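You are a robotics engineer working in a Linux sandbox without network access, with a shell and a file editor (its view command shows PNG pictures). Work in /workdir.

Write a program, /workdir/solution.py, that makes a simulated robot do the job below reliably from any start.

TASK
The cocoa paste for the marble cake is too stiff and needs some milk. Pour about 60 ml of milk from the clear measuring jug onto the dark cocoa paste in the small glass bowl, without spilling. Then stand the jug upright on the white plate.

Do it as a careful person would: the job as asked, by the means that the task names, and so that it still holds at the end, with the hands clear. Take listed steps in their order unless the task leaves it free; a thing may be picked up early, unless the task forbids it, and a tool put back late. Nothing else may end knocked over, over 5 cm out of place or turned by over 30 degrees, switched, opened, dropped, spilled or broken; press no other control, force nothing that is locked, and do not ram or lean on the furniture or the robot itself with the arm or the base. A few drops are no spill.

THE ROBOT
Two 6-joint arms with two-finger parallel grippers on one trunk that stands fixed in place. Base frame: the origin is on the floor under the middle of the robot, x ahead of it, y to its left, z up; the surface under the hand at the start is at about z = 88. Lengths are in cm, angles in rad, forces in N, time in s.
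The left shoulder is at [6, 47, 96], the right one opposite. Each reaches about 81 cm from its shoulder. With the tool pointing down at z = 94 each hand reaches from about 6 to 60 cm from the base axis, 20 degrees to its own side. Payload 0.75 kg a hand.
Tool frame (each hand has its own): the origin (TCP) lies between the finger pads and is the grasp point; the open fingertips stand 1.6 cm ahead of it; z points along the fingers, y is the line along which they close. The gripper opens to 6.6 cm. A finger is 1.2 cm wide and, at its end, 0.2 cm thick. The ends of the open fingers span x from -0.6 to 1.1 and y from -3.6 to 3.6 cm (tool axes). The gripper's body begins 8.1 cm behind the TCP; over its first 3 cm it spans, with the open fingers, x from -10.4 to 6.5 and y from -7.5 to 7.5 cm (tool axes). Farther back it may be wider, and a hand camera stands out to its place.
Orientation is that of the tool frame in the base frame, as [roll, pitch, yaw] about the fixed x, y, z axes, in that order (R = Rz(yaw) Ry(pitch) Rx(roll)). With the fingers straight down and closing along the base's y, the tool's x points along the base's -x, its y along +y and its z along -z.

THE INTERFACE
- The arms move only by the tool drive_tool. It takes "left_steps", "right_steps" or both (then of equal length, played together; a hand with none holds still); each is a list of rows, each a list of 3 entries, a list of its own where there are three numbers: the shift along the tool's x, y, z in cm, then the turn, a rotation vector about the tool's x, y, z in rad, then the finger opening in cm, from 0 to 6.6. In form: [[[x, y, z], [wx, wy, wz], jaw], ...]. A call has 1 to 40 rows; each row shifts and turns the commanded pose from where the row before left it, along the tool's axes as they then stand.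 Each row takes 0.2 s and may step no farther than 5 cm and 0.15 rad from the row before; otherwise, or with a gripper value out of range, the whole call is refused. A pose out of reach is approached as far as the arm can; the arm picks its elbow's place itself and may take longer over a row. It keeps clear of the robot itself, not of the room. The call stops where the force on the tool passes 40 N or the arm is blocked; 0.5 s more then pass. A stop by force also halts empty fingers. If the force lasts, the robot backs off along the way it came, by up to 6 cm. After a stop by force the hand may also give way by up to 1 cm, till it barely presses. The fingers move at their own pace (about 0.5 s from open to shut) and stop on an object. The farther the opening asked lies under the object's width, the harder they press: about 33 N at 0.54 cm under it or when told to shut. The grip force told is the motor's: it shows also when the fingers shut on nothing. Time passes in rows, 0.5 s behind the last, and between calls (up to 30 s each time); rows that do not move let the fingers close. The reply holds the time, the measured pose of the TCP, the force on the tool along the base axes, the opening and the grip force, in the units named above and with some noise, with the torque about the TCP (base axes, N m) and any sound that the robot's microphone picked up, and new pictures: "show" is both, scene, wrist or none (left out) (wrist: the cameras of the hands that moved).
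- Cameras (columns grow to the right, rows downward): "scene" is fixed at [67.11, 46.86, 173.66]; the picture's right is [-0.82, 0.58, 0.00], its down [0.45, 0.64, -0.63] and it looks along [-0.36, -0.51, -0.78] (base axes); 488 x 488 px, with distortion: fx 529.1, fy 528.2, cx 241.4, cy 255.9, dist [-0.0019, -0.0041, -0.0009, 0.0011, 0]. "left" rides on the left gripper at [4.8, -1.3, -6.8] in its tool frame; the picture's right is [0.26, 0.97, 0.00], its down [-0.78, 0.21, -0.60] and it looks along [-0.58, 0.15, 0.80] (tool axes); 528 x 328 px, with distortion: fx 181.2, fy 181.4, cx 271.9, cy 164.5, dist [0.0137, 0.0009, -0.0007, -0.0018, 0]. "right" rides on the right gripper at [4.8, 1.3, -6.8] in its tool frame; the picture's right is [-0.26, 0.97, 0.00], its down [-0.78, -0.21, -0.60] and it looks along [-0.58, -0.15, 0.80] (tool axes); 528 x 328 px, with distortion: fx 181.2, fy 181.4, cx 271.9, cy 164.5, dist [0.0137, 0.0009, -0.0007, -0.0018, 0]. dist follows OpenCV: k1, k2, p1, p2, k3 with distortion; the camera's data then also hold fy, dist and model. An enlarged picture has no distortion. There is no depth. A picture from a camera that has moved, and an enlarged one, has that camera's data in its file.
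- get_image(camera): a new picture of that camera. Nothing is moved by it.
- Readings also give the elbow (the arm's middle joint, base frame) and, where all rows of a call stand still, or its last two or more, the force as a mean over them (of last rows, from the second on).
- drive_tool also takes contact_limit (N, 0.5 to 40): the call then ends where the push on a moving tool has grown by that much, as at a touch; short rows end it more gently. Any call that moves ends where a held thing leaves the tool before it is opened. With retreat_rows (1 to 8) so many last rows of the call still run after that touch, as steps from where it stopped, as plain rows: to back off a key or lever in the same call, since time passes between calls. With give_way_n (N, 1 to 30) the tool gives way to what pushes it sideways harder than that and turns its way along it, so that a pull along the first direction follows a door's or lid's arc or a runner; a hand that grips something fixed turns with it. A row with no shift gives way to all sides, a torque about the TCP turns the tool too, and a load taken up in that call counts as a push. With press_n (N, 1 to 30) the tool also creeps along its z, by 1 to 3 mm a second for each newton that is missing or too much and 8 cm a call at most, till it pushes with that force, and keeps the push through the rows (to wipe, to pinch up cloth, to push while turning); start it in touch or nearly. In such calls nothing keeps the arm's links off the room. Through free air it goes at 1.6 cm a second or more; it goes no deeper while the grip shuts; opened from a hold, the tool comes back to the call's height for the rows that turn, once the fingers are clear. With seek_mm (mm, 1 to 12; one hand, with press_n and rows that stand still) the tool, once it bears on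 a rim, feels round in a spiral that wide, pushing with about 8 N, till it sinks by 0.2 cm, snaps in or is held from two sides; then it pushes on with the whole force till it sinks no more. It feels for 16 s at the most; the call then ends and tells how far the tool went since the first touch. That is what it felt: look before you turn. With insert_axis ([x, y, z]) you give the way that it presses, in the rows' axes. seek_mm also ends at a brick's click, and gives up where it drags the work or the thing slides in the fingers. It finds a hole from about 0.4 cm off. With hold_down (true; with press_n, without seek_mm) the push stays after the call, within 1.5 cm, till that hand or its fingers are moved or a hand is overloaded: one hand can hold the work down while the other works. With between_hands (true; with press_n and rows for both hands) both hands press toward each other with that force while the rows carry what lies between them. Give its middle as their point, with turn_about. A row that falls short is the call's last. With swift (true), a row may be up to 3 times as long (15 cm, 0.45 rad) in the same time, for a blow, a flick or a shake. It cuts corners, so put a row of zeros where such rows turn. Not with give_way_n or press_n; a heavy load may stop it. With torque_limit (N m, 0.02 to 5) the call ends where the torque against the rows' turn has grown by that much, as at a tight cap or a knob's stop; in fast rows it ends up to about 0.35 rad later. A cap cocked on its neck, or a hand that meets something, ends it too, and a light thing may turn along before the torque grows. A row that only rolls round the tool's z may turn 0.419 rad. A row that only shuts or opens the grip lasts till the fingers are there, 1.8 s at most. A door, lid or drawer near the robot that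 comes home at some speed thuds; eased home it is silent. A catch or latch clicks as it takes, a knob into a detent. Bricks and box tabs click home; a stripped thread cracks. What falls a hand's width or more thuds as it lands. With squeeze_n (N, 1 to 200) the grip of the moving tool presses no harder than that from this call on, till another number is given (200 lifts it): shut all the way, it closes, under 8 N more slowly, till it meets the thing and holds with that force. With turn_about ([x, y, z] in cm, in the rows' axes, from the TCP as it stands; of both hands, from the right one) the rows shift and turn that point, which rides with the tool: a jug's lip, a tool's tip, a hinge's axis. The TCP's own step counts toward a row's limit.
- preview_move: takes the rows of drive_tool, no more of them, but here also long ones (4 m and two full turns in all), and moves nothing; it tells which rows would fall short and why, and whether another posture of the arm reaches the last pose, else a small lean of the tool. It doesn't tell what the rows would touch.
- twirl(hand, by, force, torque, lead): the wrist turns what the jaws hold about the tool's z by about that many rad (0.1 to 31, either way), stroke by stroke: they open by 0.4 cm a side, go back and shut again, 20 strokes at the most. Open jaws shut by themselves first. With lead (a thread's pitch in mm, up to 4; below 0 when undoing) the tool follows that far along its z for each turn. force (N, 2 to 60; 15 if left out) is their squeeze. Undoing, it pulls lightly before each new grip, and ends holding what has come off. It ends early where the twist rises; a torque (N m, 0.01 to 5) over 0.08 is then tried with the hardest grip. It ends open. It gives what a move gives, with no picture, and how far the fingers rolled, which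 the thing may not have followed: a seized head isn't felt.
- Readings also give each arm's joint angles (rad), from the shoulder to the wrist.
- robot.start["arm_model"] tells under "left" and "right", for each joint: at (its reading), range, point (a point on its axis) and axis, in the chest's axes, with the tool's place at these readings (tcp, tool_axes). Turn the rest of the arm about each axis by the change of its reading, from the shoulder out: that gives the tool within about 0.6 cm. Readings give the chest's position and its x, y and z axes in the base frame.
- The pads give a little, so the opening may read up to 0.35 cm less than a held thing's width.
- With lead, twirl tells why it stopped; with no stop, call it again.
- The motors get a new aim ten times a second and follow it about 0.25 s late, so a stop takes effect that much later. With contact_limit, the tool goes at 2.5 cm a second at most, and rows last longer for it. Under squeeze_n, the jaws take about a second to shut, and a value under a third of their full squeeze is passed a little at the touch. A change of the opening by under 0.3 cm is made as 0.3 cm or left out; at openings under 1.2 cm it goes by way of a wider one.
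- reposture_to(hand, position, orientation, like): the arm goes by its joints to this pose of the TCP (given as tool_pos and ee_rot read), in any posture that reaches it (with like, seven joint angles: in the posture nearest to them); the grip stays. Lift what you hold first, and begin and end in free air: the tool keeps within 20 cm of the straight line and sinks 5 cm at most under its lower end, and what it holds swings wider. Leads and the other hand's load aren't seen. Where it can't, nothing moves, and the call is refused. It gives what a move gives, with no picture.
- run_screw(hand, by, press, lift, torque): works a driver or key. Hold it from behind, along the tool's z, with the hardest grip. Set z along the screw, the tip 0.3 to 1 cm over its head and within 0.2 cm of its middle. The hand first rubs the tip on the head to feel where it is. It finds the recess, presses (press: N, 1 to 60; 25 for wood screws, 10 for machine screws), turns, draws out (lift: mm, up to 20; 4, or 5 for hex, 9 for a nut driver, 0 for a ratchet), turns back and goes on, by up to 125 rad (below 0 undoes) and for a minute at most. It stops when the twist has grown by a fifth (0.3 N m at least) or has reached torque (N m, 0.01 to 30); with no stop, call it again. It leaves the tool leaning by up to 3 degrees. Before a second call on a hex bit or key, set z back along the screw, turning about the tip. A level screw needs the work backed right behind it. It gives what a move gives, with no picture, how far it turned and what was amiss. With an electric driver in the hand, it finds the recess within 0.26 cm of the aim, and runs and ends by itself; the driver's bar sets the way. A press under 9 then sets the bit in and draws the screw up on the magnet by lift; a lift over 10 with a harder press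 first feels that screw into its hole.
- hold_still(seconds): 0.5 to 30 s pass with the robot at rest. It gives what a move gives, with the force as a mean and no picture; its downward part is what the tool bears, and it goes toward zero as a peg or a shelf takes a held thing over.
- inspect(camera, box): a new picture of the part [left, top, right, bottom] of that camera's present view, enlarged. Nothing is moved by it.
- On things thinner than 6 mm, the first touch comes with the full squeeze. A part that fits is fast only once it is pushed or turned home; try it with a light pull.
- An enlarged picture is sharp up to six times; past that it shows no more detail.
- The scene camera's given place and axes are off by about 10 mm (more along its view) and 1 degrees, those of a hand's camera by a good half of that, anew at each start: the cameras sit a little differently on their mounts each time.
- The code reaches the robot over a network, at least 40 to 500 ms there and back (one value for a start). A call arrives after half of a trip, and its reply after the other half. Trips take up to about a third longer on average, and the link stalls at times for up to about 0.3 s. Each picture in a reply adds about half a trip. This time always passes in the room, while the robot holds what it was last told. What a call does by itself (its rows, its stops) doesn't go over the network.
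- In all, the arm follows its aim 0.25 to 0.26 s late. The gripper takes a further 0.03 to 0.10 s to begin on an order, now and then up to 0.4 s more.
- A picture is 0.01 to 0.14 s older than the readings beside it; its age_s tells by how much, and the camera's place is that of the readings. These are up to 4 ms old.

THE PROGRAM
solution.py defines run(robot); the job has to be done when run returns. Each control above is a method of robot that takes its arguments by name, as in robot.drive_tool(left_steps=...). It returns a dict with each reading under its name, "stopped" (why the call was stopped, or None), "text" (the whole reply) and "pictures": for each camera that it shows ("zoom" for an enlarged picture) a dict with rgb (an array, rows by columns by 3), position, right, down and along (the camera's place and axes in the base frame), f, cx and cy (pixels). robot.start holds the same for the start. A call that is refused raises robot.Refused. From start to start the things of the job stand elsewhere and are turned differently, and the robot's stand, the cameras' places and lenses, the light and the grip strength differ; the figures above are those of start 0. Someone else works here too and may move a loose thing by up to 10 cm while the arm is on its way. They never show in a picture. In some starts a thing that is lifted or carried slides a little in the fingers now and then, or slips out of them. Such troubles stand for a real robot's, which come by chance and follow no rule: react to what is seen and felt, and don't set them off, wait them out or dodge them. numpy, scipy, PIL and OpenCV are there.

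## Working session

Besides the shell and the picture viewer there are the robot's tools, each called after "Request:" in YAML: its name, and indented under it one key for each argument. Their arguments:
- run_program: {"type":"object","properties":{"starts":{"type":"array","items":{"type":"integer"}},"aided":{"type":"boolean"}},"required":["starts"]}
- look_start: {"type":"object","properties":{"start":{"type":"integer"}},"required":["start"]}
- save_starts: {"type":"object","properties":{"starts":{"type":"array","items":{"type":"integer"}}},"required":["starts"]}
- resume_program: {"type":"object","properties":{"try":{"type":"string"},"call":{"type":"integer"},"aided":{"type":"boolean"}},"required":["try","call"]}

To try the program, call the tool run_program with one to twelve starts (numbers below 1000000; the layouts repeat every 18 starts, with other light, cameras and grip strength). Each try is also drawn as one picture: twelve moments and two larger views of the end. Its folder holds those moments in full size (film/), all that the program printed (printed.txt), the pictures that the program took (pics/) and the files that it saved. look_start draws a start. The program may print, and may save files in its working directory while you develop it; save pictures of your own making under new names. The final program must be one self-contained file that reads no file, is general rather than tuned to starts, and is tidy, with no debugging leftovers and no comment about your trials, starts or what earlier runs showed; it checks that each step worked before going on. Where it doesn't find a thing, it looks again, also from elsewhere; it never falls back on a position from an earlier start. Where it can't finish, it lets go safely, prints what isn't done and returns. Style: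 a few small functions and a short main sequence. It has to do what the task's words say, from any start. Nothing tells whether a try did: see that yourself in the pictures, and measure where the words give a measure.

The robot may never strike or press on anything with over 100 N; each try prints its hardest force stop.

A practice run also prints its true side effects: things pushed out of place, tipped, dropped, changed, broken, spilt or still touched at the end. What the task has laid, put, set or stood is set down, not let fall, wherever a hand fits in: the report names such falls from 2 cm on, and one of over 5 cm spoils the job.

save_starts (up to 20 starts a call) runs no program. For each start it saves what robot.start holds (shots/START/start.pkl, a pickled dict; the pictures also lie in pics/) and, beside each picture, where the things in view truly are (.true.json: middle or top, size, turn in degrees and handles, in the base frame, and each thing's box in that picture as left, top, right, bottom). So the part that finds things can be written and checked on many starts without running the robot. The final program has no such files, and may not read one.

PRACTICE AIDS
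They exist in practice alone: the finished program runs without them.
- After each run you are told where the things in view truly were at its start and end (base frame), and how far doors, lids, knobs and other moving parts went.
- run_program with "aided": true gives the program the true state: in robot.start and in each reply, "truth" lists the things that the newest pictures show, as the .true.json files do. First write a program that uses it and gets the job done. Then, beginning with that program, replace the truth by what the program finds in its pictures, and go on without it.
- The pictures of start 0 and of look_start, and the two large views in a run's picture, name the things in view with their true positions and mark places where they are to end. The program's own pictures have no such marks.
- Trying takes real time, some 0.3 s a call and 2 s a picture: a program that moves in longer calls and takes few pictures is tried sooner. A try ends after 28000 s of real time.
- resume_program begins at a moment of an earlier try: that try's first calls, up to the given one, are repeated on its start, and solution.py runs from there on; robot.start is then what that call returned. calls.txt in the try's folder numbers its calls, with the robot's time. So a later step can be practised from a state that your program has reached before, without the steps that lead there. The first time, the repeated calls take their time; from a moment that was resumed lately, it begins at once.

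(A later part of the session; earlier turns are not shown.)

View /workdir/m.png

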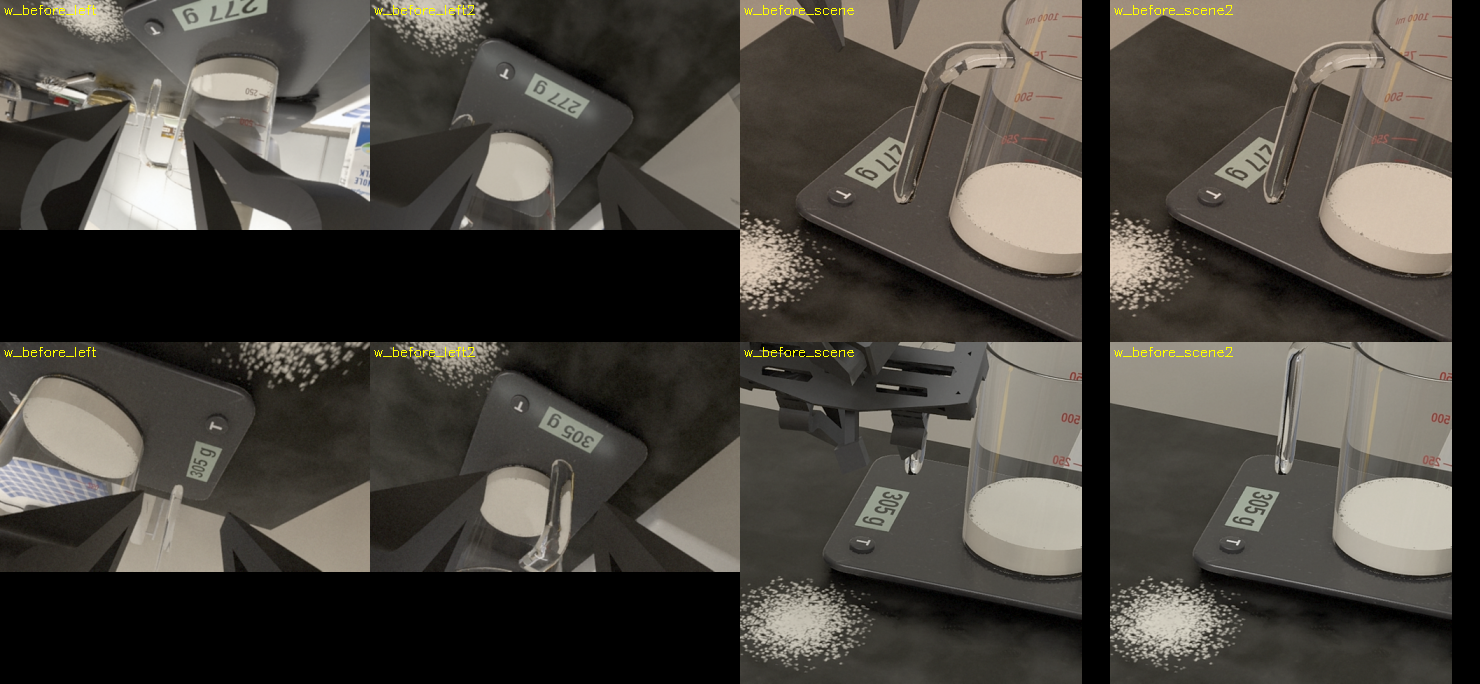

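```bash
cd /workdir && cat build.sh && wc -l parts/*.py solution.py && cat devslide.py devfake.py devscale.py
```

```text
#!/bin/bash
cd /workdir
cat parts/p1_geo.py parts/p2_plan.py parts/p3_vision.py parts/p3b_eyes.py parts/p4_arm.py parts/p5_job.py > solution.py
[ -n "$1" ] && cat devlog.py >> solution.py
[ -n "$2" ] && cat $2 >> solution.py
python3 -c "import ast;ast.parse(open('solution.py').read())" && wc -l solution.py
   173 parts/p1_geo.py
   214 parts/p2_plan.py
   207 parts/p3_vision.py
   143 parts/p3b_eyes.py
    63 parts/p4_arm.py
   324 parts/p5_job.py
  1300 solution.py
  2424 total


# ======== development: grip at another pitch than the program believes, as after a slide
_pick_up = Job.pick_up


def pick_up(self, grip):
    r = LOG.setdefault("rng", np.random.default_rng(int(abs(self.eyes.first["scene"].eye).sum() * 100)))
    LOG["picks"] = LOG.get("picks", 0) + 1
    slid = grip._replace(pitch=rad(r.uniform(5, 13)))
    if LOG["picks"] > 3 or standing_cost(slid, self.layout.jug, self.layout) > 6:
        return _pick_up(self, grip)
    note("FAKE pitch", deg(slid.pitch))
    _pick_up(self, slid)
    self.grip, self.held = grip, inv(in_hand(grip))


Job.pick_up = pick_up


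# ======== development: pretend that things were moved or slid
FAKE = {"done": set(), "skip": 0}


def fake_rng(job):
    return FAKE.setdefault("rng", np.random.default_rng(int(abs(job.eyes.first["scene"].eye).sum() * 100)))


def fake_shift(job, lo=6, hi=10):
    r = fake_rng(job)
    return about_z(r.uniform(0, 6.28))[:, 0] * r.uniform(lo, hi)


def once(name):
    new = name not in FAKE["done"]
    FAKE["done"].add(name)
    return new


_pick_up, _pour, _stand, _check, _brim, _measure = Job.pick_up, Job.pour, Job.stand_on_plate, Job.check_place, Job.bring_to_brim, Job.measure
_survey = Job.survey


def survey(self):
    _survey(self)
    d = fake_shift(self, 3, 10)
    self.layout.jug = standing(self.layout.jug[:3, 3] + d, yaw_of(self.layout.jug) + fake_rng(self).normal() * 0.2)
    note("FAKE jug believed off by", d)


def pour(self):
    if once("bowl"):
        for _ in range(20):
            d = fake_shift(self, 3, 10)
            self.layout.bowl = self.layout.bowl + d
            if pour_plan(self.grip, self.layout)[0] < np.inf:
                break
            self.layout.bowl = self.layout.bowl - d
        FAKE["skip"] = 1
        note("FAKE bowl believed off by", d)
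    _pour(self)


def stand(self):
    if once("plate"):
        for _ in range(20):
            d = fake_shift(self, 3, 10)
            self.layout.plate = self.layout.plate + d
            if plate_plan(self.grip, self.layout)[0] < np.inf and d[1] < 2:
                break
            self.layout.plate = self.layout.plate - d
        note("FAKE plate believed off by", d)
    _stand(self)


def check(self, thing, may_be_hidden=False):
    if FAKE["skip"]:
        FAKE["skip"] -= 1
        return
    _check(self, thing, may_be_hidden)


def measure(self, doubt):
    FAKE["m"] = FAKE.get("m", 0) + 1
    if FAKE["m"] in (3, 8):
        r = fake_rng(self)
        slide = pose([0, 0, r.uniform(0.3, 1.5)]) @ pose(GRIP_POINT, turned([rad(r.normal() * 5), 0, 0])) @ pose(-GRIP_POINT)
        self.held = self.held @ slide
        note("FAKE slid", slide[:3, 3], deg(turn_of(slide[:3, :3])))
    _measure(self, doubt)


Job.survey, Job.pour, Job.stand_on_plate, Job.check_place, Job.measure = survey, pour, stand, check, measure


# ======== development: weigh the jug before and after the pour
_plate_plan, _search = plate_plan, search


def search(view, thing, near, others):
    if near is None or near[1] < 50:
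        yield from _search(view, thing, near, others)


def weigh(job, name):
    global plate_plan
    scale = job.layout.plate + [-12.0, 64.0, 1.8]

    def plate_plan(grip, layout):
        back, layout.back = layout.back, 64
        best = min((standing_cost(grip, standing(scale, yaw, scale[2]), layout), yaw) for yaw in YAWS if np.cos(yaw) < 0.1)
        layout.back = back
        return best

    poured, job.poured = job.poured, True
    job.take_jug()
    scale = job.layout.plate + [-12.0, 64.0, 1.8]
    job.carry(standing(scale, plate_plan(job.grip, job.layout)[1], scale[2]), HOVER)
    job.lower(scale)
    arm = job.arm
    jug = arm.tool @ job.held
    job.grip, job.layout.jug = None, standing(jug[:3, 3], yaw_of(jug))
    job.way_out = [arm.tool @ STAND_OFF, backed(arm.tool, 4.5)]
    arm.set_jaw(NARROW)
    while job.way_out:
        arm.follow(line(arm.aim, job.way_out.pop()), SLOW)
    job.eyes.robot.hold_still(seconds=2)
    display = scale + [-8.5, 0, 0]
    for camera in ("scene", arm.hand):
        cv2.imwrite("w_%s_%s.png" % (name, camera), job.eyes.picture(camera, display).rgb[:, :, ::-1])
    arm.follow(line(arm.aim, raised(arm.aim, 10)), STEADY)
    arm.follow(swing(arm.hand, arm.aim, pose([32, scale[1] - 6, 112], aimed(rad(15), rad(75)))), FAST)
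    for camera in ("scene", arm.hand):
        cv2.imwrite("w_%s_%s2.png" % (name, camera), job.eyes.picture(camera, display).rgb[:, :, ::-1])
    arm.follow(swing(arm.hand, arm.aim, pose([26, 50, 122], aimed(0, rad(60)))), FAST)
    job.arm, job.poured, plate_plan = None, poured, _plate_plan
    job.layout.jug = raised(job.layout.jug, 1.8)


def _run(robot):
    job = Job(robot)
    job.survey()
    weigh(job, "before")
    seen = job.eyes.find(JUG, "scene", job.layout.jug[:3, 3])
    job.layout.jug = standing(seen[:3, 3], yaw_of(seen), 89.8)
    job.take_jug()
    job.pour()
    weigh(job, "after")
```

```bash
cd /workdir && cat parts/p4_arm.py parts/p5_job.py
```

```text
# ---------------------------------------------------------------- moving an arm

class Arm:
    """One arm. tool is the pose that it reads and aim the one that it was told; the soft joints keep them apart."""

    def __init__(self, robot, hand):
        self.robot, self.hand, self.jaw = robot, hand, OPEN
        self.read(robot.start)
        self.aim = self.tool

    def read(self, reply):
        axes = Rotation.from_euler("xyz", reply[self.hand + "_ee_rot"]).as_matrix()
        self.tool, self.gap = pose(reply[self.hand + "_tool_pos"], axes), reply[self.hand + "_finger_gap"]

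    def holds(self):
        return self.jaw == 0 and 0.2 < self.gap < 1.7

    def drive(self, aims):
        """Play one row for each pose."""
        for first in range(0, len(aims), 40):
            part = aims[first:first + 40]
            steps = [inv(a) @ b for a, b in zip([self.aim] + part, part)]
            rows = [[step[:3, 3].tolist(), turn_of(step[:3, :3]).tolist(), self.jaw] for step in steps]
            reply = self.robot.drive_tool(**{self.hand + "_steps": rows})
            self.read(reply)
            self.aim = part[-1]
            self.check(reply["stopped"])

    def check(self, stopped):
        """Where a move is stopped or falls short, the robot takes the pose that it has reached as its aim."""
        if stopped or apart(self.tool, self.aim, 38) > MOST_LEAD:
            self.aim = self.tool
            raise Stopped(f"the {self.hand} arm was {stopped}") if stopped else Trouble(f"the {self.hand} arm fell short")
        if self.jaw == 0 and not self.holds():
            raise Trouble("the handle is not between the fingers")

    def follow(self, path, pace):
        """Go along a path, starting and ending gently, by at most pace cm or a like turn in a row."""
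        marks = np.linspace(0, 1, 41)
        tools = [path(u) for u in marks]
        if strain(self.hand, tools[0]) < strain(self.hand, *tools) == np.inf:
            raise Trouble(f"the {self.hand} arm would run into a limit")
        efforts = [max(apart(a, b, 30), 20 * abs(wrapped(joints(self.hand, b) - joints(self.hand, a))).max())
                   for a, b in zip(tools, tools[1:])]
        total = np.r_[0, np.cumsum(efforts)] / pace
        shares = np.linspace(0, 1, int(1.5 * total[-1]) + 3)[1:]
        if total[-1] > 0.01:
            self.drive([path(u) for u in np.interp(shares ** 2 * (3 - 2 * shares) * total[-1], total, marks)])

    def settle(self, goal, within, tries=7):
        """Bring the pose that is read to the goal, without leading it by more than friction explains."""
        for _ in range(tries):
            if apart(self.tool, goal) < within:
                return
            self.follow(line(self.aim, carried_along(self.aim, self.tool, goal)), SLOW)
            if apart(self.tool, self.aim, 30) > MOST_LEAD / 2:
                return

    def set_jaw(self, opening):
        self.jaw = opening
        self.drive([self.aim] * 5)


# ---------------------------------------------------------------- the job

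ML_PER_RAD = 550.0
LOOSE, SLID = Doubt(0.8, 0.8, 4, 15), Doubt(1.5, 1.5, 7, 15)


def brimming_tilt(ml):
    """The tilt at which this much milk reaches the lip."""
    return rad(81) - ml / ML_PER_RAD


def tilt_of(jug):
    return np.arccos(min(jug[2, 2], 1))


def yaw_of(jug):
    """The way that the handle points, also when the jug is tilted to pour."""
    return bearing(np.cross(jug[:3, 1], [0, 0, 1]))


class Job:
    """What is known so far, and the steps.

    held: the jug's pose in the tool of the arm that has it. way_back: poses to go back through before travelling.
    """

    def __init__(self, robot):
        self.arms = {hand: Arm(robot, hand) for hand in SHOULDER}
        self.eyes = Eyes(robot, self.arms)
        self.layout = self.arm = self.grip = self.held = self.ml_to_keep = None
        self.way_back, self.ml, self.poured, self.clarity = [], USUAL_ML, False, 1.0

    # looking

    def find(self, thing, near=None, others=()):
        """The thing's pose, from the scene camera or else from a free hand's camera."""
        found = self.eyes.find(thing, "scene", near, others, self.ml)
        for arm in self.arms.values():
            if found is None and arm is not self.arm:
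                arm.follow(swing(arm.hand, arm.aim, lookout(arm.hand)), FAST)
                found = self.eyes.find(thing, arm.hand, near, others, self.ml)
                arm.follow(swing(arm.hand, arm.aim, parked(arm.hand)), FAST)
        if found is None:
            raise Trouble(f"the {thing.name} is not to be seen")
        return found

    def place_of(self, thing, near=None, others=()):
        return np.r_[self.find(thing, near, others)[:2, 3], TABLE]

    def survey(self):
        """Clear the view, check the hands' cameras and find the three things."""
        for arm in self.arms.values():
            arm.set_jaw(NARROW)
            arm.follow(swing(arm.hand, arm.aim, parked(arm.hand)), FAST)
            self.eyes.calibrate(arm.hand)
        plate = self.place_of(PLATE)
        jug = self.find(JUG, others=[plate])
        self.eyes.correct_scene(np.array([0, 0, np.clip(TABLE - jug[2, 3], -2.5, 2.5)]))
        bowl = self.place_of(BOWL, others=[plate, jug[:3, 3]])
        self.layout = Layout(self.eyes.first["scene"].eye, standing(jug[:3, 3], yaw_of(jug)), bowl, plate)

    def look_round(self):
        """Find again what stands on the table."""
        layout = self.layout
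        layout.bowl, layout.plate = self.place_of(BOWL, layout.bowl), self.place_of(PLATE, layout.plate)
        jug = self.find(JUG, layout.jug[:3, 3], [layout.bowl])
        layout.jug = standing(jug[:3, 3], yaw_of(jug))

    def check_place(self, thing, may_be_hidden=False):
        """Look whether the bowl or the plate is still where it was. A hand's camera tells that only roughly."""
        before = getattr(self.layout, thing.name)
        found = self.eyes.find(thing, "scene", before)
        if found is None and not may_be_hidden:
            rough = self.find(thing, before)
            found = rough if norm(rough[:2, 3] - before[:2]) > 4.5 else None
        if found is not None:
            setattr(self.layout, thing.name, np.r_[found[:2, 3], TABLE])
            if norm(found[:2, 3] - before[:2]) > 3:
                raise Moved(f"the {thing.name} has been moved")

    def check_jug(self):
        """Look whether the standing jug is still where it was, unless the hand hides it."""
        before = self.layout.jug[:3, 3]
        found = self.eyes.find(JUG, "scene", before, [self.layout.bowl], self.ml)
        if found is not None and norm(found[:2, 3] - before[:2]) > 2:
            raise Moved("the jug has been moved")

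    def aim_at_handle(self, jug, doubt, least_support):
        """The standing jug's pose as the hand's camera sees it. The arm's readings may make it lean."""
        view = self.eyes.look(self.arm.hand, apply(jug, MIDDLE))
        for widening in (1, 1.5):
            seen = fit_jug(view, jug, self.ml, Doubt(*np.multiply(doubt, widening)))
            handle = view.support(jug_outline(view, seen.jug, seen.ml, seen.jug[:3, 2])[:1])[GLASS]
            if np.mean(sorted([handle, seen.glass, seen.white])[1:]) > least_support and apart(seen.jug, jug) < 9:
                return seen.jug
        raise Trouble("the jug is not before the hand")

    def watch(self, doubt):
        """A sighting of the held jug, which corrects held. If it fits worse than the last, the jug may have slid."""
        view = self.eyes.look("scene", apply(self.arm.tool @ self.held, MIDDLE))
        best = None
        for held, doubt in (self.held, doubt), (self.held, SLID), (inv(in_hand(self.grip)), LOOSE):
            if best is None or best.glass < self.clarity - 0.06:
                seen = fit_jug(view, self.arm.tool @ held, self.ml, doubt, held=True)
                best = seen if best is None or seen.glass > best.glass + 0.03 else best
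        if best.glass + best.white / 4 < 0.52:
            return None
        self.held, self.clarity = inv(self.arm.tool) @ best.jug, best.glass
        pitch = -np.arcsin(self.held[2, 2])
        if abs(pitch - self.grip.pitch) > rad(9):
            self.grip = self.grip._replace(pitch=pitch)
            raise Moved("the jug has slid in the fingers")
        return best

    # taking the jug and setting it down

    def go_back(self):
        while self.way_back:
            self.arm.follow(line(self.arm.aim, self.way_back.pop()), STEADY if self.grip else SLOW)

    def travel(self, tool, hover=0.0):
        load = [apply(self.held, JUG_HULL)] if self.grip else []
        for path in passage(self.arm.hand, self.arm.aim, tool, self.layout, load, hover):
            self.arm.follow(path, STEADY if self.grip else FAST)

    def pick_up(self, grip):
        """Put one finger through the handle, guided by the hand's camera, and close."""
        self.arm = arm = self.arms[grip.hand]
        jug, tool_on_jug = self.layout.jug, in_hand(grip)
        self.travel(jug @ tool_on_jug @ STAND_OFF, HOVER)
        self.check_place(BOWL, may_be_hidden=True)
        jug = self.aim_at_handle(jug, Doubt(2, 1, 3, 15), 0.57)
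        arm.follow(line(arm.aim, jug @ tool_on_jug @ STAND_OFF), STEADY)
        self.way_back = [arm.aim]
        self.check_jug()
        jug = self.aim_at_handle(jug, Doubt(0.9, 0.7, 2.5, 15), 0.52)
        for _ in range(3):
            arm.settle(backed(jug @ tool_on_jug, 4.5), 0.3)
            jug = self.aim_at_handle(jug, Doubt(0.6, 0.5, 1.2, 15), 0.42)
            if apart(arm.tool, backed(jug @ tool_on_jug, 4.5)) < 0.7:
                break
        self.way_back.append(arm.aim)
        arm.settle(jug @ tool_on_jug, 0.2)
        arm.set_jaw(0.0)
        self.grip, self.held, self.layout.jug, self.way_back = grip, inv(tool_on_jug), None, []
        self.align_scene()

    def align_scene(self):
        """Where the scene camera and the arm that has just taken the jug disagree, lay half of it on the camera."""
        jug = self.arm.tool @ self.held
        seen = fit_jug(self.eyes.look("scene", apply(jug, MIDDLE)), jug, self.ml, Doubt(1.8, 1, 3, 15))
        if seen.glass > 0.55:
            error = (apply(jug, GRIP_POINT) - apply(seen.jug, GRIP_POINT)) * [0.5, 0.5, 0]
            self.eyes.correct_scene(error)
            self.layout.shift(error)

    def carry(self, jug, hover=0.0):
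        self.go_back()
        self.check_place(BOWL, may_be_hidden=True)
        self.travel(jug @ in_hand(self.grip), hover)
        self.clarity = 0.8

    def lower(self, place):
        for height in (4, 2.5):
            self.watch(LOOSE)
            jug = standing(place, yaw_of(self.arm.tool @ self.held), place[2])
            self.arm.settle(raised(jug, height) @ inv(self.held), 0.4)
        self.arm.settle(raised(jug, -0.3) @ inv(self.held), 0.4, tries=3)
        if apart(self.arm.tool @ self.held, jug) > 1.5:
            raise Stopped("the jug has not come down")

    def put_down(self, place):
        """Lower the jug upright onto this place from a little above it, and let go of it once it stands."""
        try:
            self.lower(place)
        except Stopped:
            seen = self.watch(LOOSE)
            if seen is not None and seen.jug[2, 3] > place[2] + 1.5:
                raise
        self.withdraw()

    def withdraw(self):
        """Open the hand, draw it out of the handle and park it."""
        arm = self.arm
        if self.grip:
            jug = arm.tool @ self.held
            self.grip, self.layout.jug = None, standing(jug[:3, 3], yaw_of(jug))
            self.way_back = [arm.tool @ STAND_OFF, backed(arm.tool, 4.5)]
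        arm.set_jaw(NARROW)
        self.go_back()
        self.travel(parked(arm.hand))
        self.arm = None

    def rest_jug(self, jug):
        self.carry(jug, HOVER)
        self.put_down(jug[:3, 3])

    def take_jug(self):
        """Get the jug into a grip that serves for the next step, setting it down between grips."""
        for _ in range(5):
            if self.grip is None:
                self.pick_up(Routes(self.layout, self.poured, None).first_grip())
            rest = Routes(self.layout, self.poured, self.grip).resting_pose(self.grip)
            if rest is None:
                return
            self.rest_jug(rest)
            self.look_round()
        raise Trouble("no grip has been found that serves")

    def let_go(self):
        """Stand the jug on a free part of the table, if it is in a hand, and take the hand away."""
        if self.grip and self.arm.holds():
            self.rest_jug(min(resting_poses(self.layout), key=lambda jug: standing_cost(self.grip, jug, self.layout)))
        elif self.arm:
            self.withdraw()

    # pouring

    def tilted(self):
        return tilt_of(self.arm.tool @ self.held)

    def tilt(self, angle, pace):
        """Tilt the jug toward its spout by so much more."""
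        def tool(u):
            return pouring(self.layout.bowl, yaw_of(jug), tilt_of(jug) + u * angle) @ inv(self.held)

        jug, aim = self.arm.tool @ self.held, self.arm.aim
        self.arm.follow(lambda u: carried_along(aim, tool(0), tool(u)), pace)

    def measure(self, doubt):
        """Let the milk come to rest, then read how much is in the tilted jug."""
        self.arm.drive([self.arm.aim] * 6)
        seen = self.watch(doubt)
        if seen is None or seen.white < (0.35 if self.tilted() > rad(50) else 0.2):
            raise Trouble("the milk in the jug is not to be seen")
        self.ml = seen.ml

    def bring_to_brim(self, yaw):
        """Tilt the jug, its lip over the middle of the bowl, till the milk is nearly there. Tells how much it holds."""
        self.watch(LOOSE)
        self.arm.settle(pouring(self.layout.bowl, yaw, 0) @ inv(self.held), 1.5)
        self.way_back = [self.arm.aim]
        self.tilt(rad(42), STEADY)
        self.measure(Doubt(0.8, 0.8, 4, 25))
        readings = []
        for margin in rad([9, 6, 4.5, 3.2]):
            if margin > rad(5):
                self.way_back.append(self.arm.aim)
                self.check_place(BOWL, may_be_hidden=True)
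            self.arm.settle(pouring(self.layout.bowl, yaw, brimming_tilt(self.ml) - margin) @ inv(self.held), 0.25)
            self.measure(Doubt(0.3, 0.3, 1.5, 12))
            readings.append(self.ml)
        return np.median(readings[1:])

    def trickle(self):
        """Tilt by small steps till the milk in the jug is down to what it is to keep, then stop the flow and read it."""
        for _ in range(30):
            if self.ml < self.ml_to_keep + 2.5:
                self.poured = True
                break
            to_go = brimming_tilt(self.ml_to_keep) - max(self.tilted(), brimming_tilt(self.ml))
            self.tilt(np.clip(0.65 * to_go, rad(0.35), rad(2.2)), SLOW / 3)
            self.measure(Doubt(0.15, 0.15, 0.7, 15))
        self.tilt(-rad(7), SLOW)
        self.measure(Doubt(0.3, 0.3, 1.5, 8))
        self.poured = self.ml < self.ml_to_keep + 8
        if not self.poured:
            raise Trouble("too little milk has run out")

    def pour(self):
        yaw = pour_plan(self.grip, self.layout)[1]
        try:
            self.carry(pouring(self.layout.bowl, yaw, 0))
            self.check_place(BOWL)
            full = self.bring_to_brim(yaw)
            if self.ml_to_keep is None:
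                self.ml_to_keep = full - WANTED_ML
            self.trickle()
        except Trouble:
            self.layout.poor_yaws.append(yaw)
            raise
        print(f"Poured {self.ml_to_keep + WANTED_ML - self.ml:.0f} ml.")
        self.go_back()

    def stand_on_plate(self):
        self.carry(standing(self.layout.plate, plate_plan(self.grip, self.layout)[1], TABLE + PLATE_FLOOR), HOVER)
        self.check_place(PLATE)
        self.put_down(self.layout.plate + [0, 0, PLATE_FLOOR])

    def is_done(self):
        """Whether the milk is poured and the jug is seen to stand upright within the plate's rim."""
        if self.grip or not self.poured:
            return False
        jug = self.find(JUG, self.layout.jug[:3, 3])
        return norm(jug[:2, 3] - self.layout.plate[:2]) < 3.5 and tilt_of(jug) < rad(6)


def run(robot):
    job, must_let_go = Job(robot), False
    for _ in range(ATTEMPTS):
        try:
            if must_let_go:
                job.let_go()
            if job.layout is None:
                job.survey()
            elif job.grip is None:
                job.look_round()
            if not job.poured:
                job.take_jug()
                job.pour()
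            if not job.is_done():
                job.take_jug()
                job.stand_on_plate()
            if job.is_done():
                return
        except (Trouble, Moved, robot.Refused) as trouble:
            print(f"Trying again: {trouble}.")
            must_let_go = not (job.grip and isinstance(trouble, Moved))
    for _ in range(3):
        with suppress(Trouble, Moved, robot.Refused):
            job.let_go()
    print("Not done:", "standing the jug on the plate." if job.poured else "pouring the milk and standing the jug on the plate.")
```

```bash
cd /workdir && cat parts/p1_geo.py parts/p2_plan.py
```

```text
"""Pour 60 ml of milk from the measuring jug onto the cocoa paste, then stand the jug on the plate.

Lengths are in cm, angles in rad. A pose is a 4 x 4 matrix in the base frame. The jug's frame has its
origin under the middle of its base, z up its axis and x toward its handle.
"""
from collections import namedtuple
from contextlib import suppress
from itertools import product

import cv2
import numpy as np
from numpy import radians as rad
from numpy.linalg import inv, norm
from scipy.optimize import brentq
from scipy.spatial.transform import Rotation

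WANTED_ML = 60.0
ATTEMPTS = 10
TABLE = 88.0

SHOULDER = {"left": np.array([6.0, 47.0, 96.0]), "right": np.array([6.0, -47.0, 96.0])}
OTHER = {"left": "right", "right": "left"}
UPPER_ARM, FOREARM, HAND = 30.58, 30.0, 20.0
OPEN, NARROW = 6.6, 3.6
FAST, STEADY, SLOW = 3.5, 2.0, 1.2
MOST_LEAD = 6.0

JUG_HEIGHT, JUG_RADIUS = 14.4, 5.87
LIP = np.array([-7.05, 0.0, JUG_HEIGHT])
MIDDLE = np.array([1.0, 0.0, JUG_HEIGHT / 2])
GRIP_POINT = np.array([9.5, 0.0, 9.2])
GRIP_PITCH, BAR_SLANT = rad(25), rad(2)
BOWL_HEIGHT, BOWL_RADIUS = 9.0, 8.55
PLATE_HEIGHT, PLATE_RADIUS, PLATE_FLOOR = 1.9, 9.98, 0.6


class Trouble(Exception):
    """A step did not work."""


class Stopped(Trouble):
    """An arm has been stopped on its way."""


class Moved(Exception):
    """A thing is no longer where it was, so the way has to be planned anew."""


# ---------------------------------------------------------------- poses and kinematics

def pose(position=(0, 0, 0), rotation=np.eye(3)):
    matrix = np.eye(4)
    matrix[:3, :3], matrix[:3, 3] = rotation, position
    return matrix


def about_y(angle):
    c, s = np.cos(angle), np.sin(angle)
    return np.array([[c, 0, s], [0, 1, 0], [-s, 0, c]])


def about_z(angle):
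    c, s = np.cos(angle), np.sin(angle)
    return np.array([[c, -s, 0], [s, c, 0], [0, 0, 1]])


def turned(vector):
    return cv2.Rodrigues(np.array(vector, float))[0]


def turn_of(rotation):
    return Rotation.from_matrix(rotation).as_rotvec()


def apply(frame, points):
    return points @ frame[:3, :3].T + frame[:3, 3]


def raised(frame, height):
    return pose([0, 0, height]) @ frame


def carried_along(frame, start, end):
    """The pose, shifted and turned by what lies between two others."""
    return pose((frame + end - start)[:3, 3], end[:3, :3] @ start[:3, :3].T @ frame[:3, :3])


def apart(a, b, lever=12):
    """How far two poses differ, with a turn counted at the end of this lever."""
    return max(norm((a - b)[:3, 3]), lever * norm(turn_of(a[:3, :3].T @ b[:3, :3])))


def bearing(vector):
    return np.arctan2(vector[1], vector[0])


def wrapped(angle):
    return (angle + np.pi) % (2 * np.pi) - np.pi


def aimed(azimuth, pitch):
    """The tool's axes when its fingers point along the azimuth, pitched down, and close level."""
    return about_z(azimuth) @ about_y(np.pi / 2 + pitch)


def standing(place, yaw, floor=TABLE):
    return pose([place[0], place[1], floor], about_z(yaw))


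def wrist_of(hand, tool):
    return tool[:3, 3] - HAND * tool[:3, 2] - SHOULDER[hand]


def joints(hand, tool):
    """Waist, shoulder, elbow and the three wrist angles, with the wrist pitch positive."""
    wrist = wrist_of(hand, tool)
    reach = np.clip(norm(wrist), 5, UPPER_ARM + FOREARM - 0.01)
    rise = np.arctan2(wrist[2], np.hypot(wrist[0], wrist[1]))
    upper = rise + np.arccos((reach ** 2 + UPPER_ARM ** 2 - FOREARM ** 2) / (2 * reach * UPPER_ARM))
    fore = rise - np.arccos((reach ** 2 - UPPER_ARM ** 2 + FOREARM ** 2) / (2 * reach * FOREARM))
    m = about_y(fore) @ about_z(-bearing(wrist)) @ tool[:3, :3] @ about_y(-np.pi / 2)
    return np.array([bearing(wrist), 1.373 - upper, 0.197 + upper - fore, np.arctan2(m[1, 0], -m[2, 0]),
                     np.arccos(np.clip(m[0, 0], -1, 1)), np.arctan2(m[0, 1], m[0, 2])])


def arm_points(hand, tool):
    """Points along the upper arm and the forearm."""
    waist, shoulder = joints(hand, tool)[:2]
    elbow = UPPER_ARM * aimed(waist, shoulder - 1.373)[:, 2]
    return SHOULDER[hand] + np.vstack([np.linspace(0 * elbow, elbow, 7), np.linspace(elbow, wrist_of(hand, tool), 8)])


def strain(hand, *tools):
    """How awkward the worst of these tool poses is for the arm; infinite where it cannot go."""
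    worst = 0.0
    for tool in tools:
        reach, q = norm(wrist_of(hand, tool)), joints(hand, tool)
        rolled = max(abs(q[3]), abs(q[5]))
        near_limit = max(0, 20 - reach, reach - 56, 30 * max(0.2 - q[4], q[4] - 2.05, rolled - 2.85, -1.6 - q[1]))
        if near_limit > 4:
            return np.inf
        worst = max(worst, (max(0, reach - 49) / 7) ** 3 + 3 * max(0, 0.45 - q[4]) + max(0, q[4] - 1.6)
                    + max(0, rolled - 2.2) + 2 * near_limit)
    return worst


def jumps(hand, tools):
    """Whether the wrist would have to flip between two of these poses."""
    return np.abs(np.diff([joints(hand, tool) for tool in tools], axis=0)).max() > 1.5


def line(start, end):
    """A straight path from one pose to another, as a function of 0..1."""
    turn = turn_of(end[:3, :3] @ start[:3, :3].T)
    return lambda u: pose(start[:3, 3] + u * (end - start)[:3, 3], turned(u * turn) @ start[:3, :3])


def swing(hand, start, end, hump=0.0):
    """A path round the shoulder on which the tool's heading, pitch and roll change evenly."""
    def polar(tool):
        wrist = wrist_of(hand, tool)
        heading = bearing(tool[:3, 1]) - np.pi / 2
        rest = Rotation.from_matrix(about_z(-heading) @ tool[:3, :3] @ about_y(-np.pi / 2)).as_euler("ZXY")
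        return np.array([bearing(wrist), norm(wrist[:2]), tool[2, 3], wrapped(heading - bearing(wrist)), *rest[1:]])

    def path(u):
        azimuth, radius, height, heading, roll, pitch = (1 - u) * first + u * last
        axes = Rotation.from_euler("ZXY", [azimuth + heading, roll, pitch + np.pi / 2]).as_matrix()
        place = SHOULDER[hand] + radius * about_z(azimuth)[:, 0] + HAND * axes[:, 2]
        return pose([place[0], place[1], height + hump * np.sin(np.pi * u)], axes)

    first, last = polar(start), polar(end)
    return path


# ---------------------------------------------------------------- planning

Grip = namedtuple("Grip", "hand side pitch")
GRIPS = [Grip(hand, side, GRIP_PITCH) for hand in SHOULDER for side in (1, -1)]
YAWS = rad(np.arange(-180, 180, 10))
STAND_OFF = pose([2.8, 0, -10.8], about_y(rad(20)))
HOVER, SAFE_HEIGHT = 6.0, TABLE + 11
HAND_HULL = np.array([*product((-3, 2, 6.5), (-7.5, -3.7, 0, 3.7, 7.5), (-8.1, -11)),
                      *product((-10.4, -7), (-3, 3), (-8.1, -11)), *product((-4, 4), (-4, 0, 4), (-15, -19, -23)),
                      *product((0,), (-2.5, 2.5), (1.6, -3))])
JUG_HULL = np.array([[radius * np.cos(a), radius * np.sin(a), z] for a in YAWS[::3]
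                     for radius, z in ((5, 0), (5.5, 7), (6.3, JUG_HEIGHT))] + [[10, 0, 3], [10, 0, 13]])


class Layout:
    """Where things stand: the scene camera, the jug's pose (None while it is held), the bowl and the plate.

    back: where the crowded back of the table begins. spare: places on its free front, between the three things.
    poor_yaws: the jug's yaws at which a pour has not worked.
    """

    def __init__(self, eye, jug, bowl, plate):
        self.eye, self.jug, self.bowl, self.plate, self.poor_yaws = eye, jug, bowl, plate, []
        home, self.back = jug[:3, 3], plate[0] - 8
        front = min(home[0], bowl[0], plate[0] - 30)
        self.spare = np.array([*product(np.linspace(front, max(home[0], front + 8), 3),
                                        np.linspace(bowl[1] - 4, max(home[1], plate[1]), 10), [TABLE])])

    def shift(self, by):
        self.bowl, self.plate, self.spare, self.back = self.bowl + by, self.plate + by, self.spare + by, self.back + by[0]


def in_hand(grip):
    """The tool in the jug's frame: it comes from the side and puts one finger through the handle."""
    return pose(GRIP_POINT, about_y(BAR_SLANT) @ aimed(grip.side * np.pi / 2, grip.pitch))


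def backed(tool, distance):
    return tool @ pose([0, 0, -distance])


def lifted(hand, tool, height):
    """The tool so much higher, and drawn toward the shoulder if the arm would be stretched out."""
    wrist = wrist_of(hand, raised(tool, height))
    inward = np.clip(norm(wrist) - 54, 0, 0.7 * height)
    return pose([0, 0, height] - inward * about_z(bearing(wrist))[:, 0]) @ tool


def parked(hand):
    """Out of the way at the arm's own side, with the hand's camera looking at the wall."""
    outward = np.sign(SHOULDER[hand][1]) * rad(60)
    return pose(SHOULDER[hand] + 38 * about_z(outward)[:, 0] + [0, 0, 27], aimed(outward, rad(25)))


def lookout(hand):
    """Above the table's front edge, with the hand's camera looking over the table."""
    side = np.sign(SHOULDER[hand][1])
    return pose([28, 28 * side, 123], aimed(-side * rad(35), rad(52)))


def gap_to_post(points, place, radius, height):
    return np.maximum(norm(points[:, :2] - place[:2], axis=1) - radius, points[:, 2] - TABLE - height).min()


def room(points, layout):
    """The least room between these points and the bowl, or the crowded back of the table beside the plate."""
    beside = np.maximum(layout.back - points[:, 0], 12 - norm(points[:, :2] - layout.plate[:2], axis=1))
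    back = np.maximum(beside, points[:, 2] - TABLE - 10.5).min()
    return min(gap_to_post(points, layout.bowl, BOWL_RADIUS, BOWL_HEIGHT), back + 1)


def sight_gap(eye, targets, points):
    """How near these points come to the lines of sight from the eye to the targets."""
    rays = targets - eye
    share = np.clip((points - eye) @ rays.T / (rays ** 2).sum(axis=1), 0, 1)
    return norm(points[:, None] - eye - share[..., None] * rays, axis=2).min()


def passage(hand, start, end, layout, load, hover):
    """Paths that lead up, across and down to so high above the end. load: a held jug's hull, in the tool's axes."""
    hull = np.vstack([HAND_HULL, *load])

    def cost(up, down, hump):
        path = swing(hand, lifted(hand, start, up), lifted(hand, end, down), hump)
        tools = [path(u) for u in np.linspace(0, 1, 25)]
        points = np.array([apply(tool, hull) for tool in tools])
        gap, lowest = room(np.vstack(points), layout), points[..., 2].min(axis=1)
        if layout.jug is not None:
            gap = min(gap, gap_to_post(np.vstack(points), layout.jug[:3, 3], JUG_RADIUS + 1, JUG_HEIGHT))
        if gap < 1 or lowest.min() < TABLE + 3 or jumps(hand, tools):
            return np.inf
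        return (strain(hand, *tools[2:]) + 0.8 * max(0, 5 - gap) + 0.8 * (SAFE_HEIGHT - lowest).clip(0).mean()
                + 0.03 * (up + down + hump))

    def lifts(tool):
        aloft = apply(tool, hull)[:, 2].min() > SAFE_HEIGHT
        return [z for z in ((0, 4, 8) if aloft else (HOVER, 9, 13)) if strain(hand, lifted(hand, tool, z)) < np.inf]

    best = min([(cost(*choice), choice) for choice in product(lifts(start) or [HOVER], lifts(end), (0, 6, 14))],
               default=(np.inf, None))
    if best[0] == np.inf:
        raise Trouble(f"there is no clear way for the {hand} hand")
    up, down, hump = best[1]
    above_start, above_end = lifted(hand, start, up), lifted(hand, end, down)
    return [line(start, above_start), swing(hand, above_start, above_end, hump), line(above_end, lifted(hand, end, hover))]


def standing_cost(grip, jug, layout):
    """What it costs to take the jug from this pose, or to leave it there, in this grip."""
    tool = jug @ in_hand(grip)
    before = tool @ STAND_OFF
    if strain(grip.hand, tool) == np.inf:
        return np.inf
    gap = min(room(apply(t, HAND_HULL), layout) for t in (tool, backed(tool, 4), before))
    if gap < 1:
        return np.inf
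    return (strain(grip.hand, tool, before, *(lifted(grip.hand, t, HOVER) for t in (tool, before)))
            + 0.5 * max(0, 3.5 - gap) + max(0, -tool[0, 2] - 0.3))


def pouring(bowl, yaw, tilt):
    """The jug's pose over the bowl. It turns about its grip point and is higher while its base swings by."""
    lip = np.array([bowl[0], bowl[1], TABLE + BOWL_HEIGHT + 3]) + 0.5 * about_z(yaw)[:, 0]
    pivot = lip + about_z(yaw) @ about_y(-rad(75)) @ (GRIP_POINT - LIP)
    pivot[2] += np.interp(tilt, rad([0, 40, 56, 70]), [1, 3.5, 3.5, 0])
    return pose(pivot, about_z(yaw) @ about_y(-tilt)) @ pose(-GRIP_POINT)


def watching_cost(grip, jug, layout):
    """How badly the scene camera would see the tilted jug's milk: hidden, against something white or edge on."""
    tool = jug @ in_hand(grip)
    milk = apply(jug, np.array([[-2, -4.5, 0], [-2, 4.5, 0], [-4, -3, 7], [-4, 3, 7], [-5, 0, 0], [-6, 0, 12]]))
    hand, arm = apply(tool, HAND_HULL[:-4]), arm_points(grip.hand, tool)

    def clear(targets):
        return min(sight_gap(layout.eye, targets, hand) - 1.5, sight_gap(layout.eye, targets, arm) - 5)

    if clear(milk) < 0:
        return np.inf
    rays = milk[:5] - layout.eye
    behind = milk[:5] + rays * ((TABLE + 2.5 - milk[:5, 2]) / rays[:, 2])[:, None]
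    white = min(norm(behind[:, :2] - layout.bowl[:2], axis=1).min() - 6.5,
                norm(behind[:, :2] - layout.plate[:2], axis=1).min() - PLATE_RADIUS)
    into_mouth = -rays[4] @ jug[:3, 2] / norm(rays[4])
    return (0.5 * max(0, 3 - clear(milk)) + 0.3 * max(0, 2 - clear(apply(jug, JUG_HULL[2::3])))
            + 0.6 * max(0, 2.5 - white) + np.interp(into_mouth, [-0.7, -0.35, 0, 0.3, 0.65, 1], [1.5, 0.7, 1.5, 0, 0, 1]))


def pour_plan(grip, layout):
    """Cost and the jug's yaw for the best pour in this grip."""
    def cost(yaw):
        tools = [pouring(layout.bowl, yaw, tilt) @ in_hand(grip) for tilt in rad([0, 20, 40, 55, 70, 85])]
        awkward = strain(grip.hand, *tools)
        if awkward == np.inf or jumps(grip.hand, tools):
            return np.inf
        failures = sum(np.cos(yaw - other) > 0.85 for other in layout.poor_yaws)
        return 1.5 * awkward + 3 * failures + watching_cost(grip, pouring(layout.bowl, yaw, rad(75)), layout)

    return min((cost(yaw), yaw) for yaw in YAWS)


def plate_plan(grip, layout):
    """Cost and the jug's yaw for standing it on the plate, with the hand on the robot's side."""
    return min((standing_cost(grip, standing(layout.plate, yaw, TABLE + PLATE_FLOOR), layout), yaw)
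               for yaw in YAWS if np.cos(yaw) < -0.45)


def resting_poses(layout):
    """Poses for setting the jug down to change grips, on the free front of the table."""
    places = [p for p in layout.spare if min(norm(p - layout.bowl), norm(p - layout.plate)) > 17.5]
    jugs = [standing(place, yaw) for place in places for yaw in YAWS]
    return [jug for jug in jugs if room(apply(jug, JUG_HULL[-2:]), layout) > 3]


class Routes:
    """The cheapest chains of grips that lead to the pour, if that is still to do, and on to the plate."""

    REGRIP = 1.5

    def __init__(self, layout, poured, present_grip):
        self.layout, grips = layout, {*GRIPS, present_grip} - {None}
        rests = resting_poses(layout)
        costs = {grip: np.array([standing_cost(grip, jug, layout) for jug in rests]) for grip in grips}
        unease = np.array([max(0, jug[0, 0]) + 0.1 * max(0, 21 - norm(jug[:3, 3] - layout.bowl)) for jug in rests])
        self.change = {(a, b): min(zip(self.REGRIP + costs[a] + costs[b] + unease, rests), key=lambda way: way[0],
                                   default=(np.inf, None)) for a, b in product(grips, GRIPS)}
        self.to_go = self.chains({grip: plate_plan(grip, layout)[0] for grip in grips})
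        if not poured:
            self.to_go = self.chains({grip: pour_plan(grip, layout)[0] + self.to_go[grip][0] for grip in grips})

    def chains(self, goal_costs):
        """For each grip: the cost to the goal, and the next grip (None if it serves as it is)."""
        best = {grip: (cost, None) for grip, cost in goal_costs.items()}
        for _, a, b in product(range(3), goal_costs, GRIPS):
            if self.change[a, b][0] + best[b][0] < best[a][0]:
                best[a] = (self.change[a, b][0] + best[b][0], b)
        return best

    def first_grip(self):
        cost, grip = min((standing_cost(grip, self.layout.jug, self.layout) + self.to_go[grip][0], grip) for grip in GRIPS)
        if cost == np.inf:
            raise Trouble("no grip on the handle leads on from here")
        return grip

    def resting_pose(self, grip):
        """Where to set the jug down for the next grip; None if this grip serves."""
        cost, following = self.to_go[grip]
        if cost == np.inf:
            raise Trouble("this grip leads nowhere")
        return following and self.change[grip, following][1]
```

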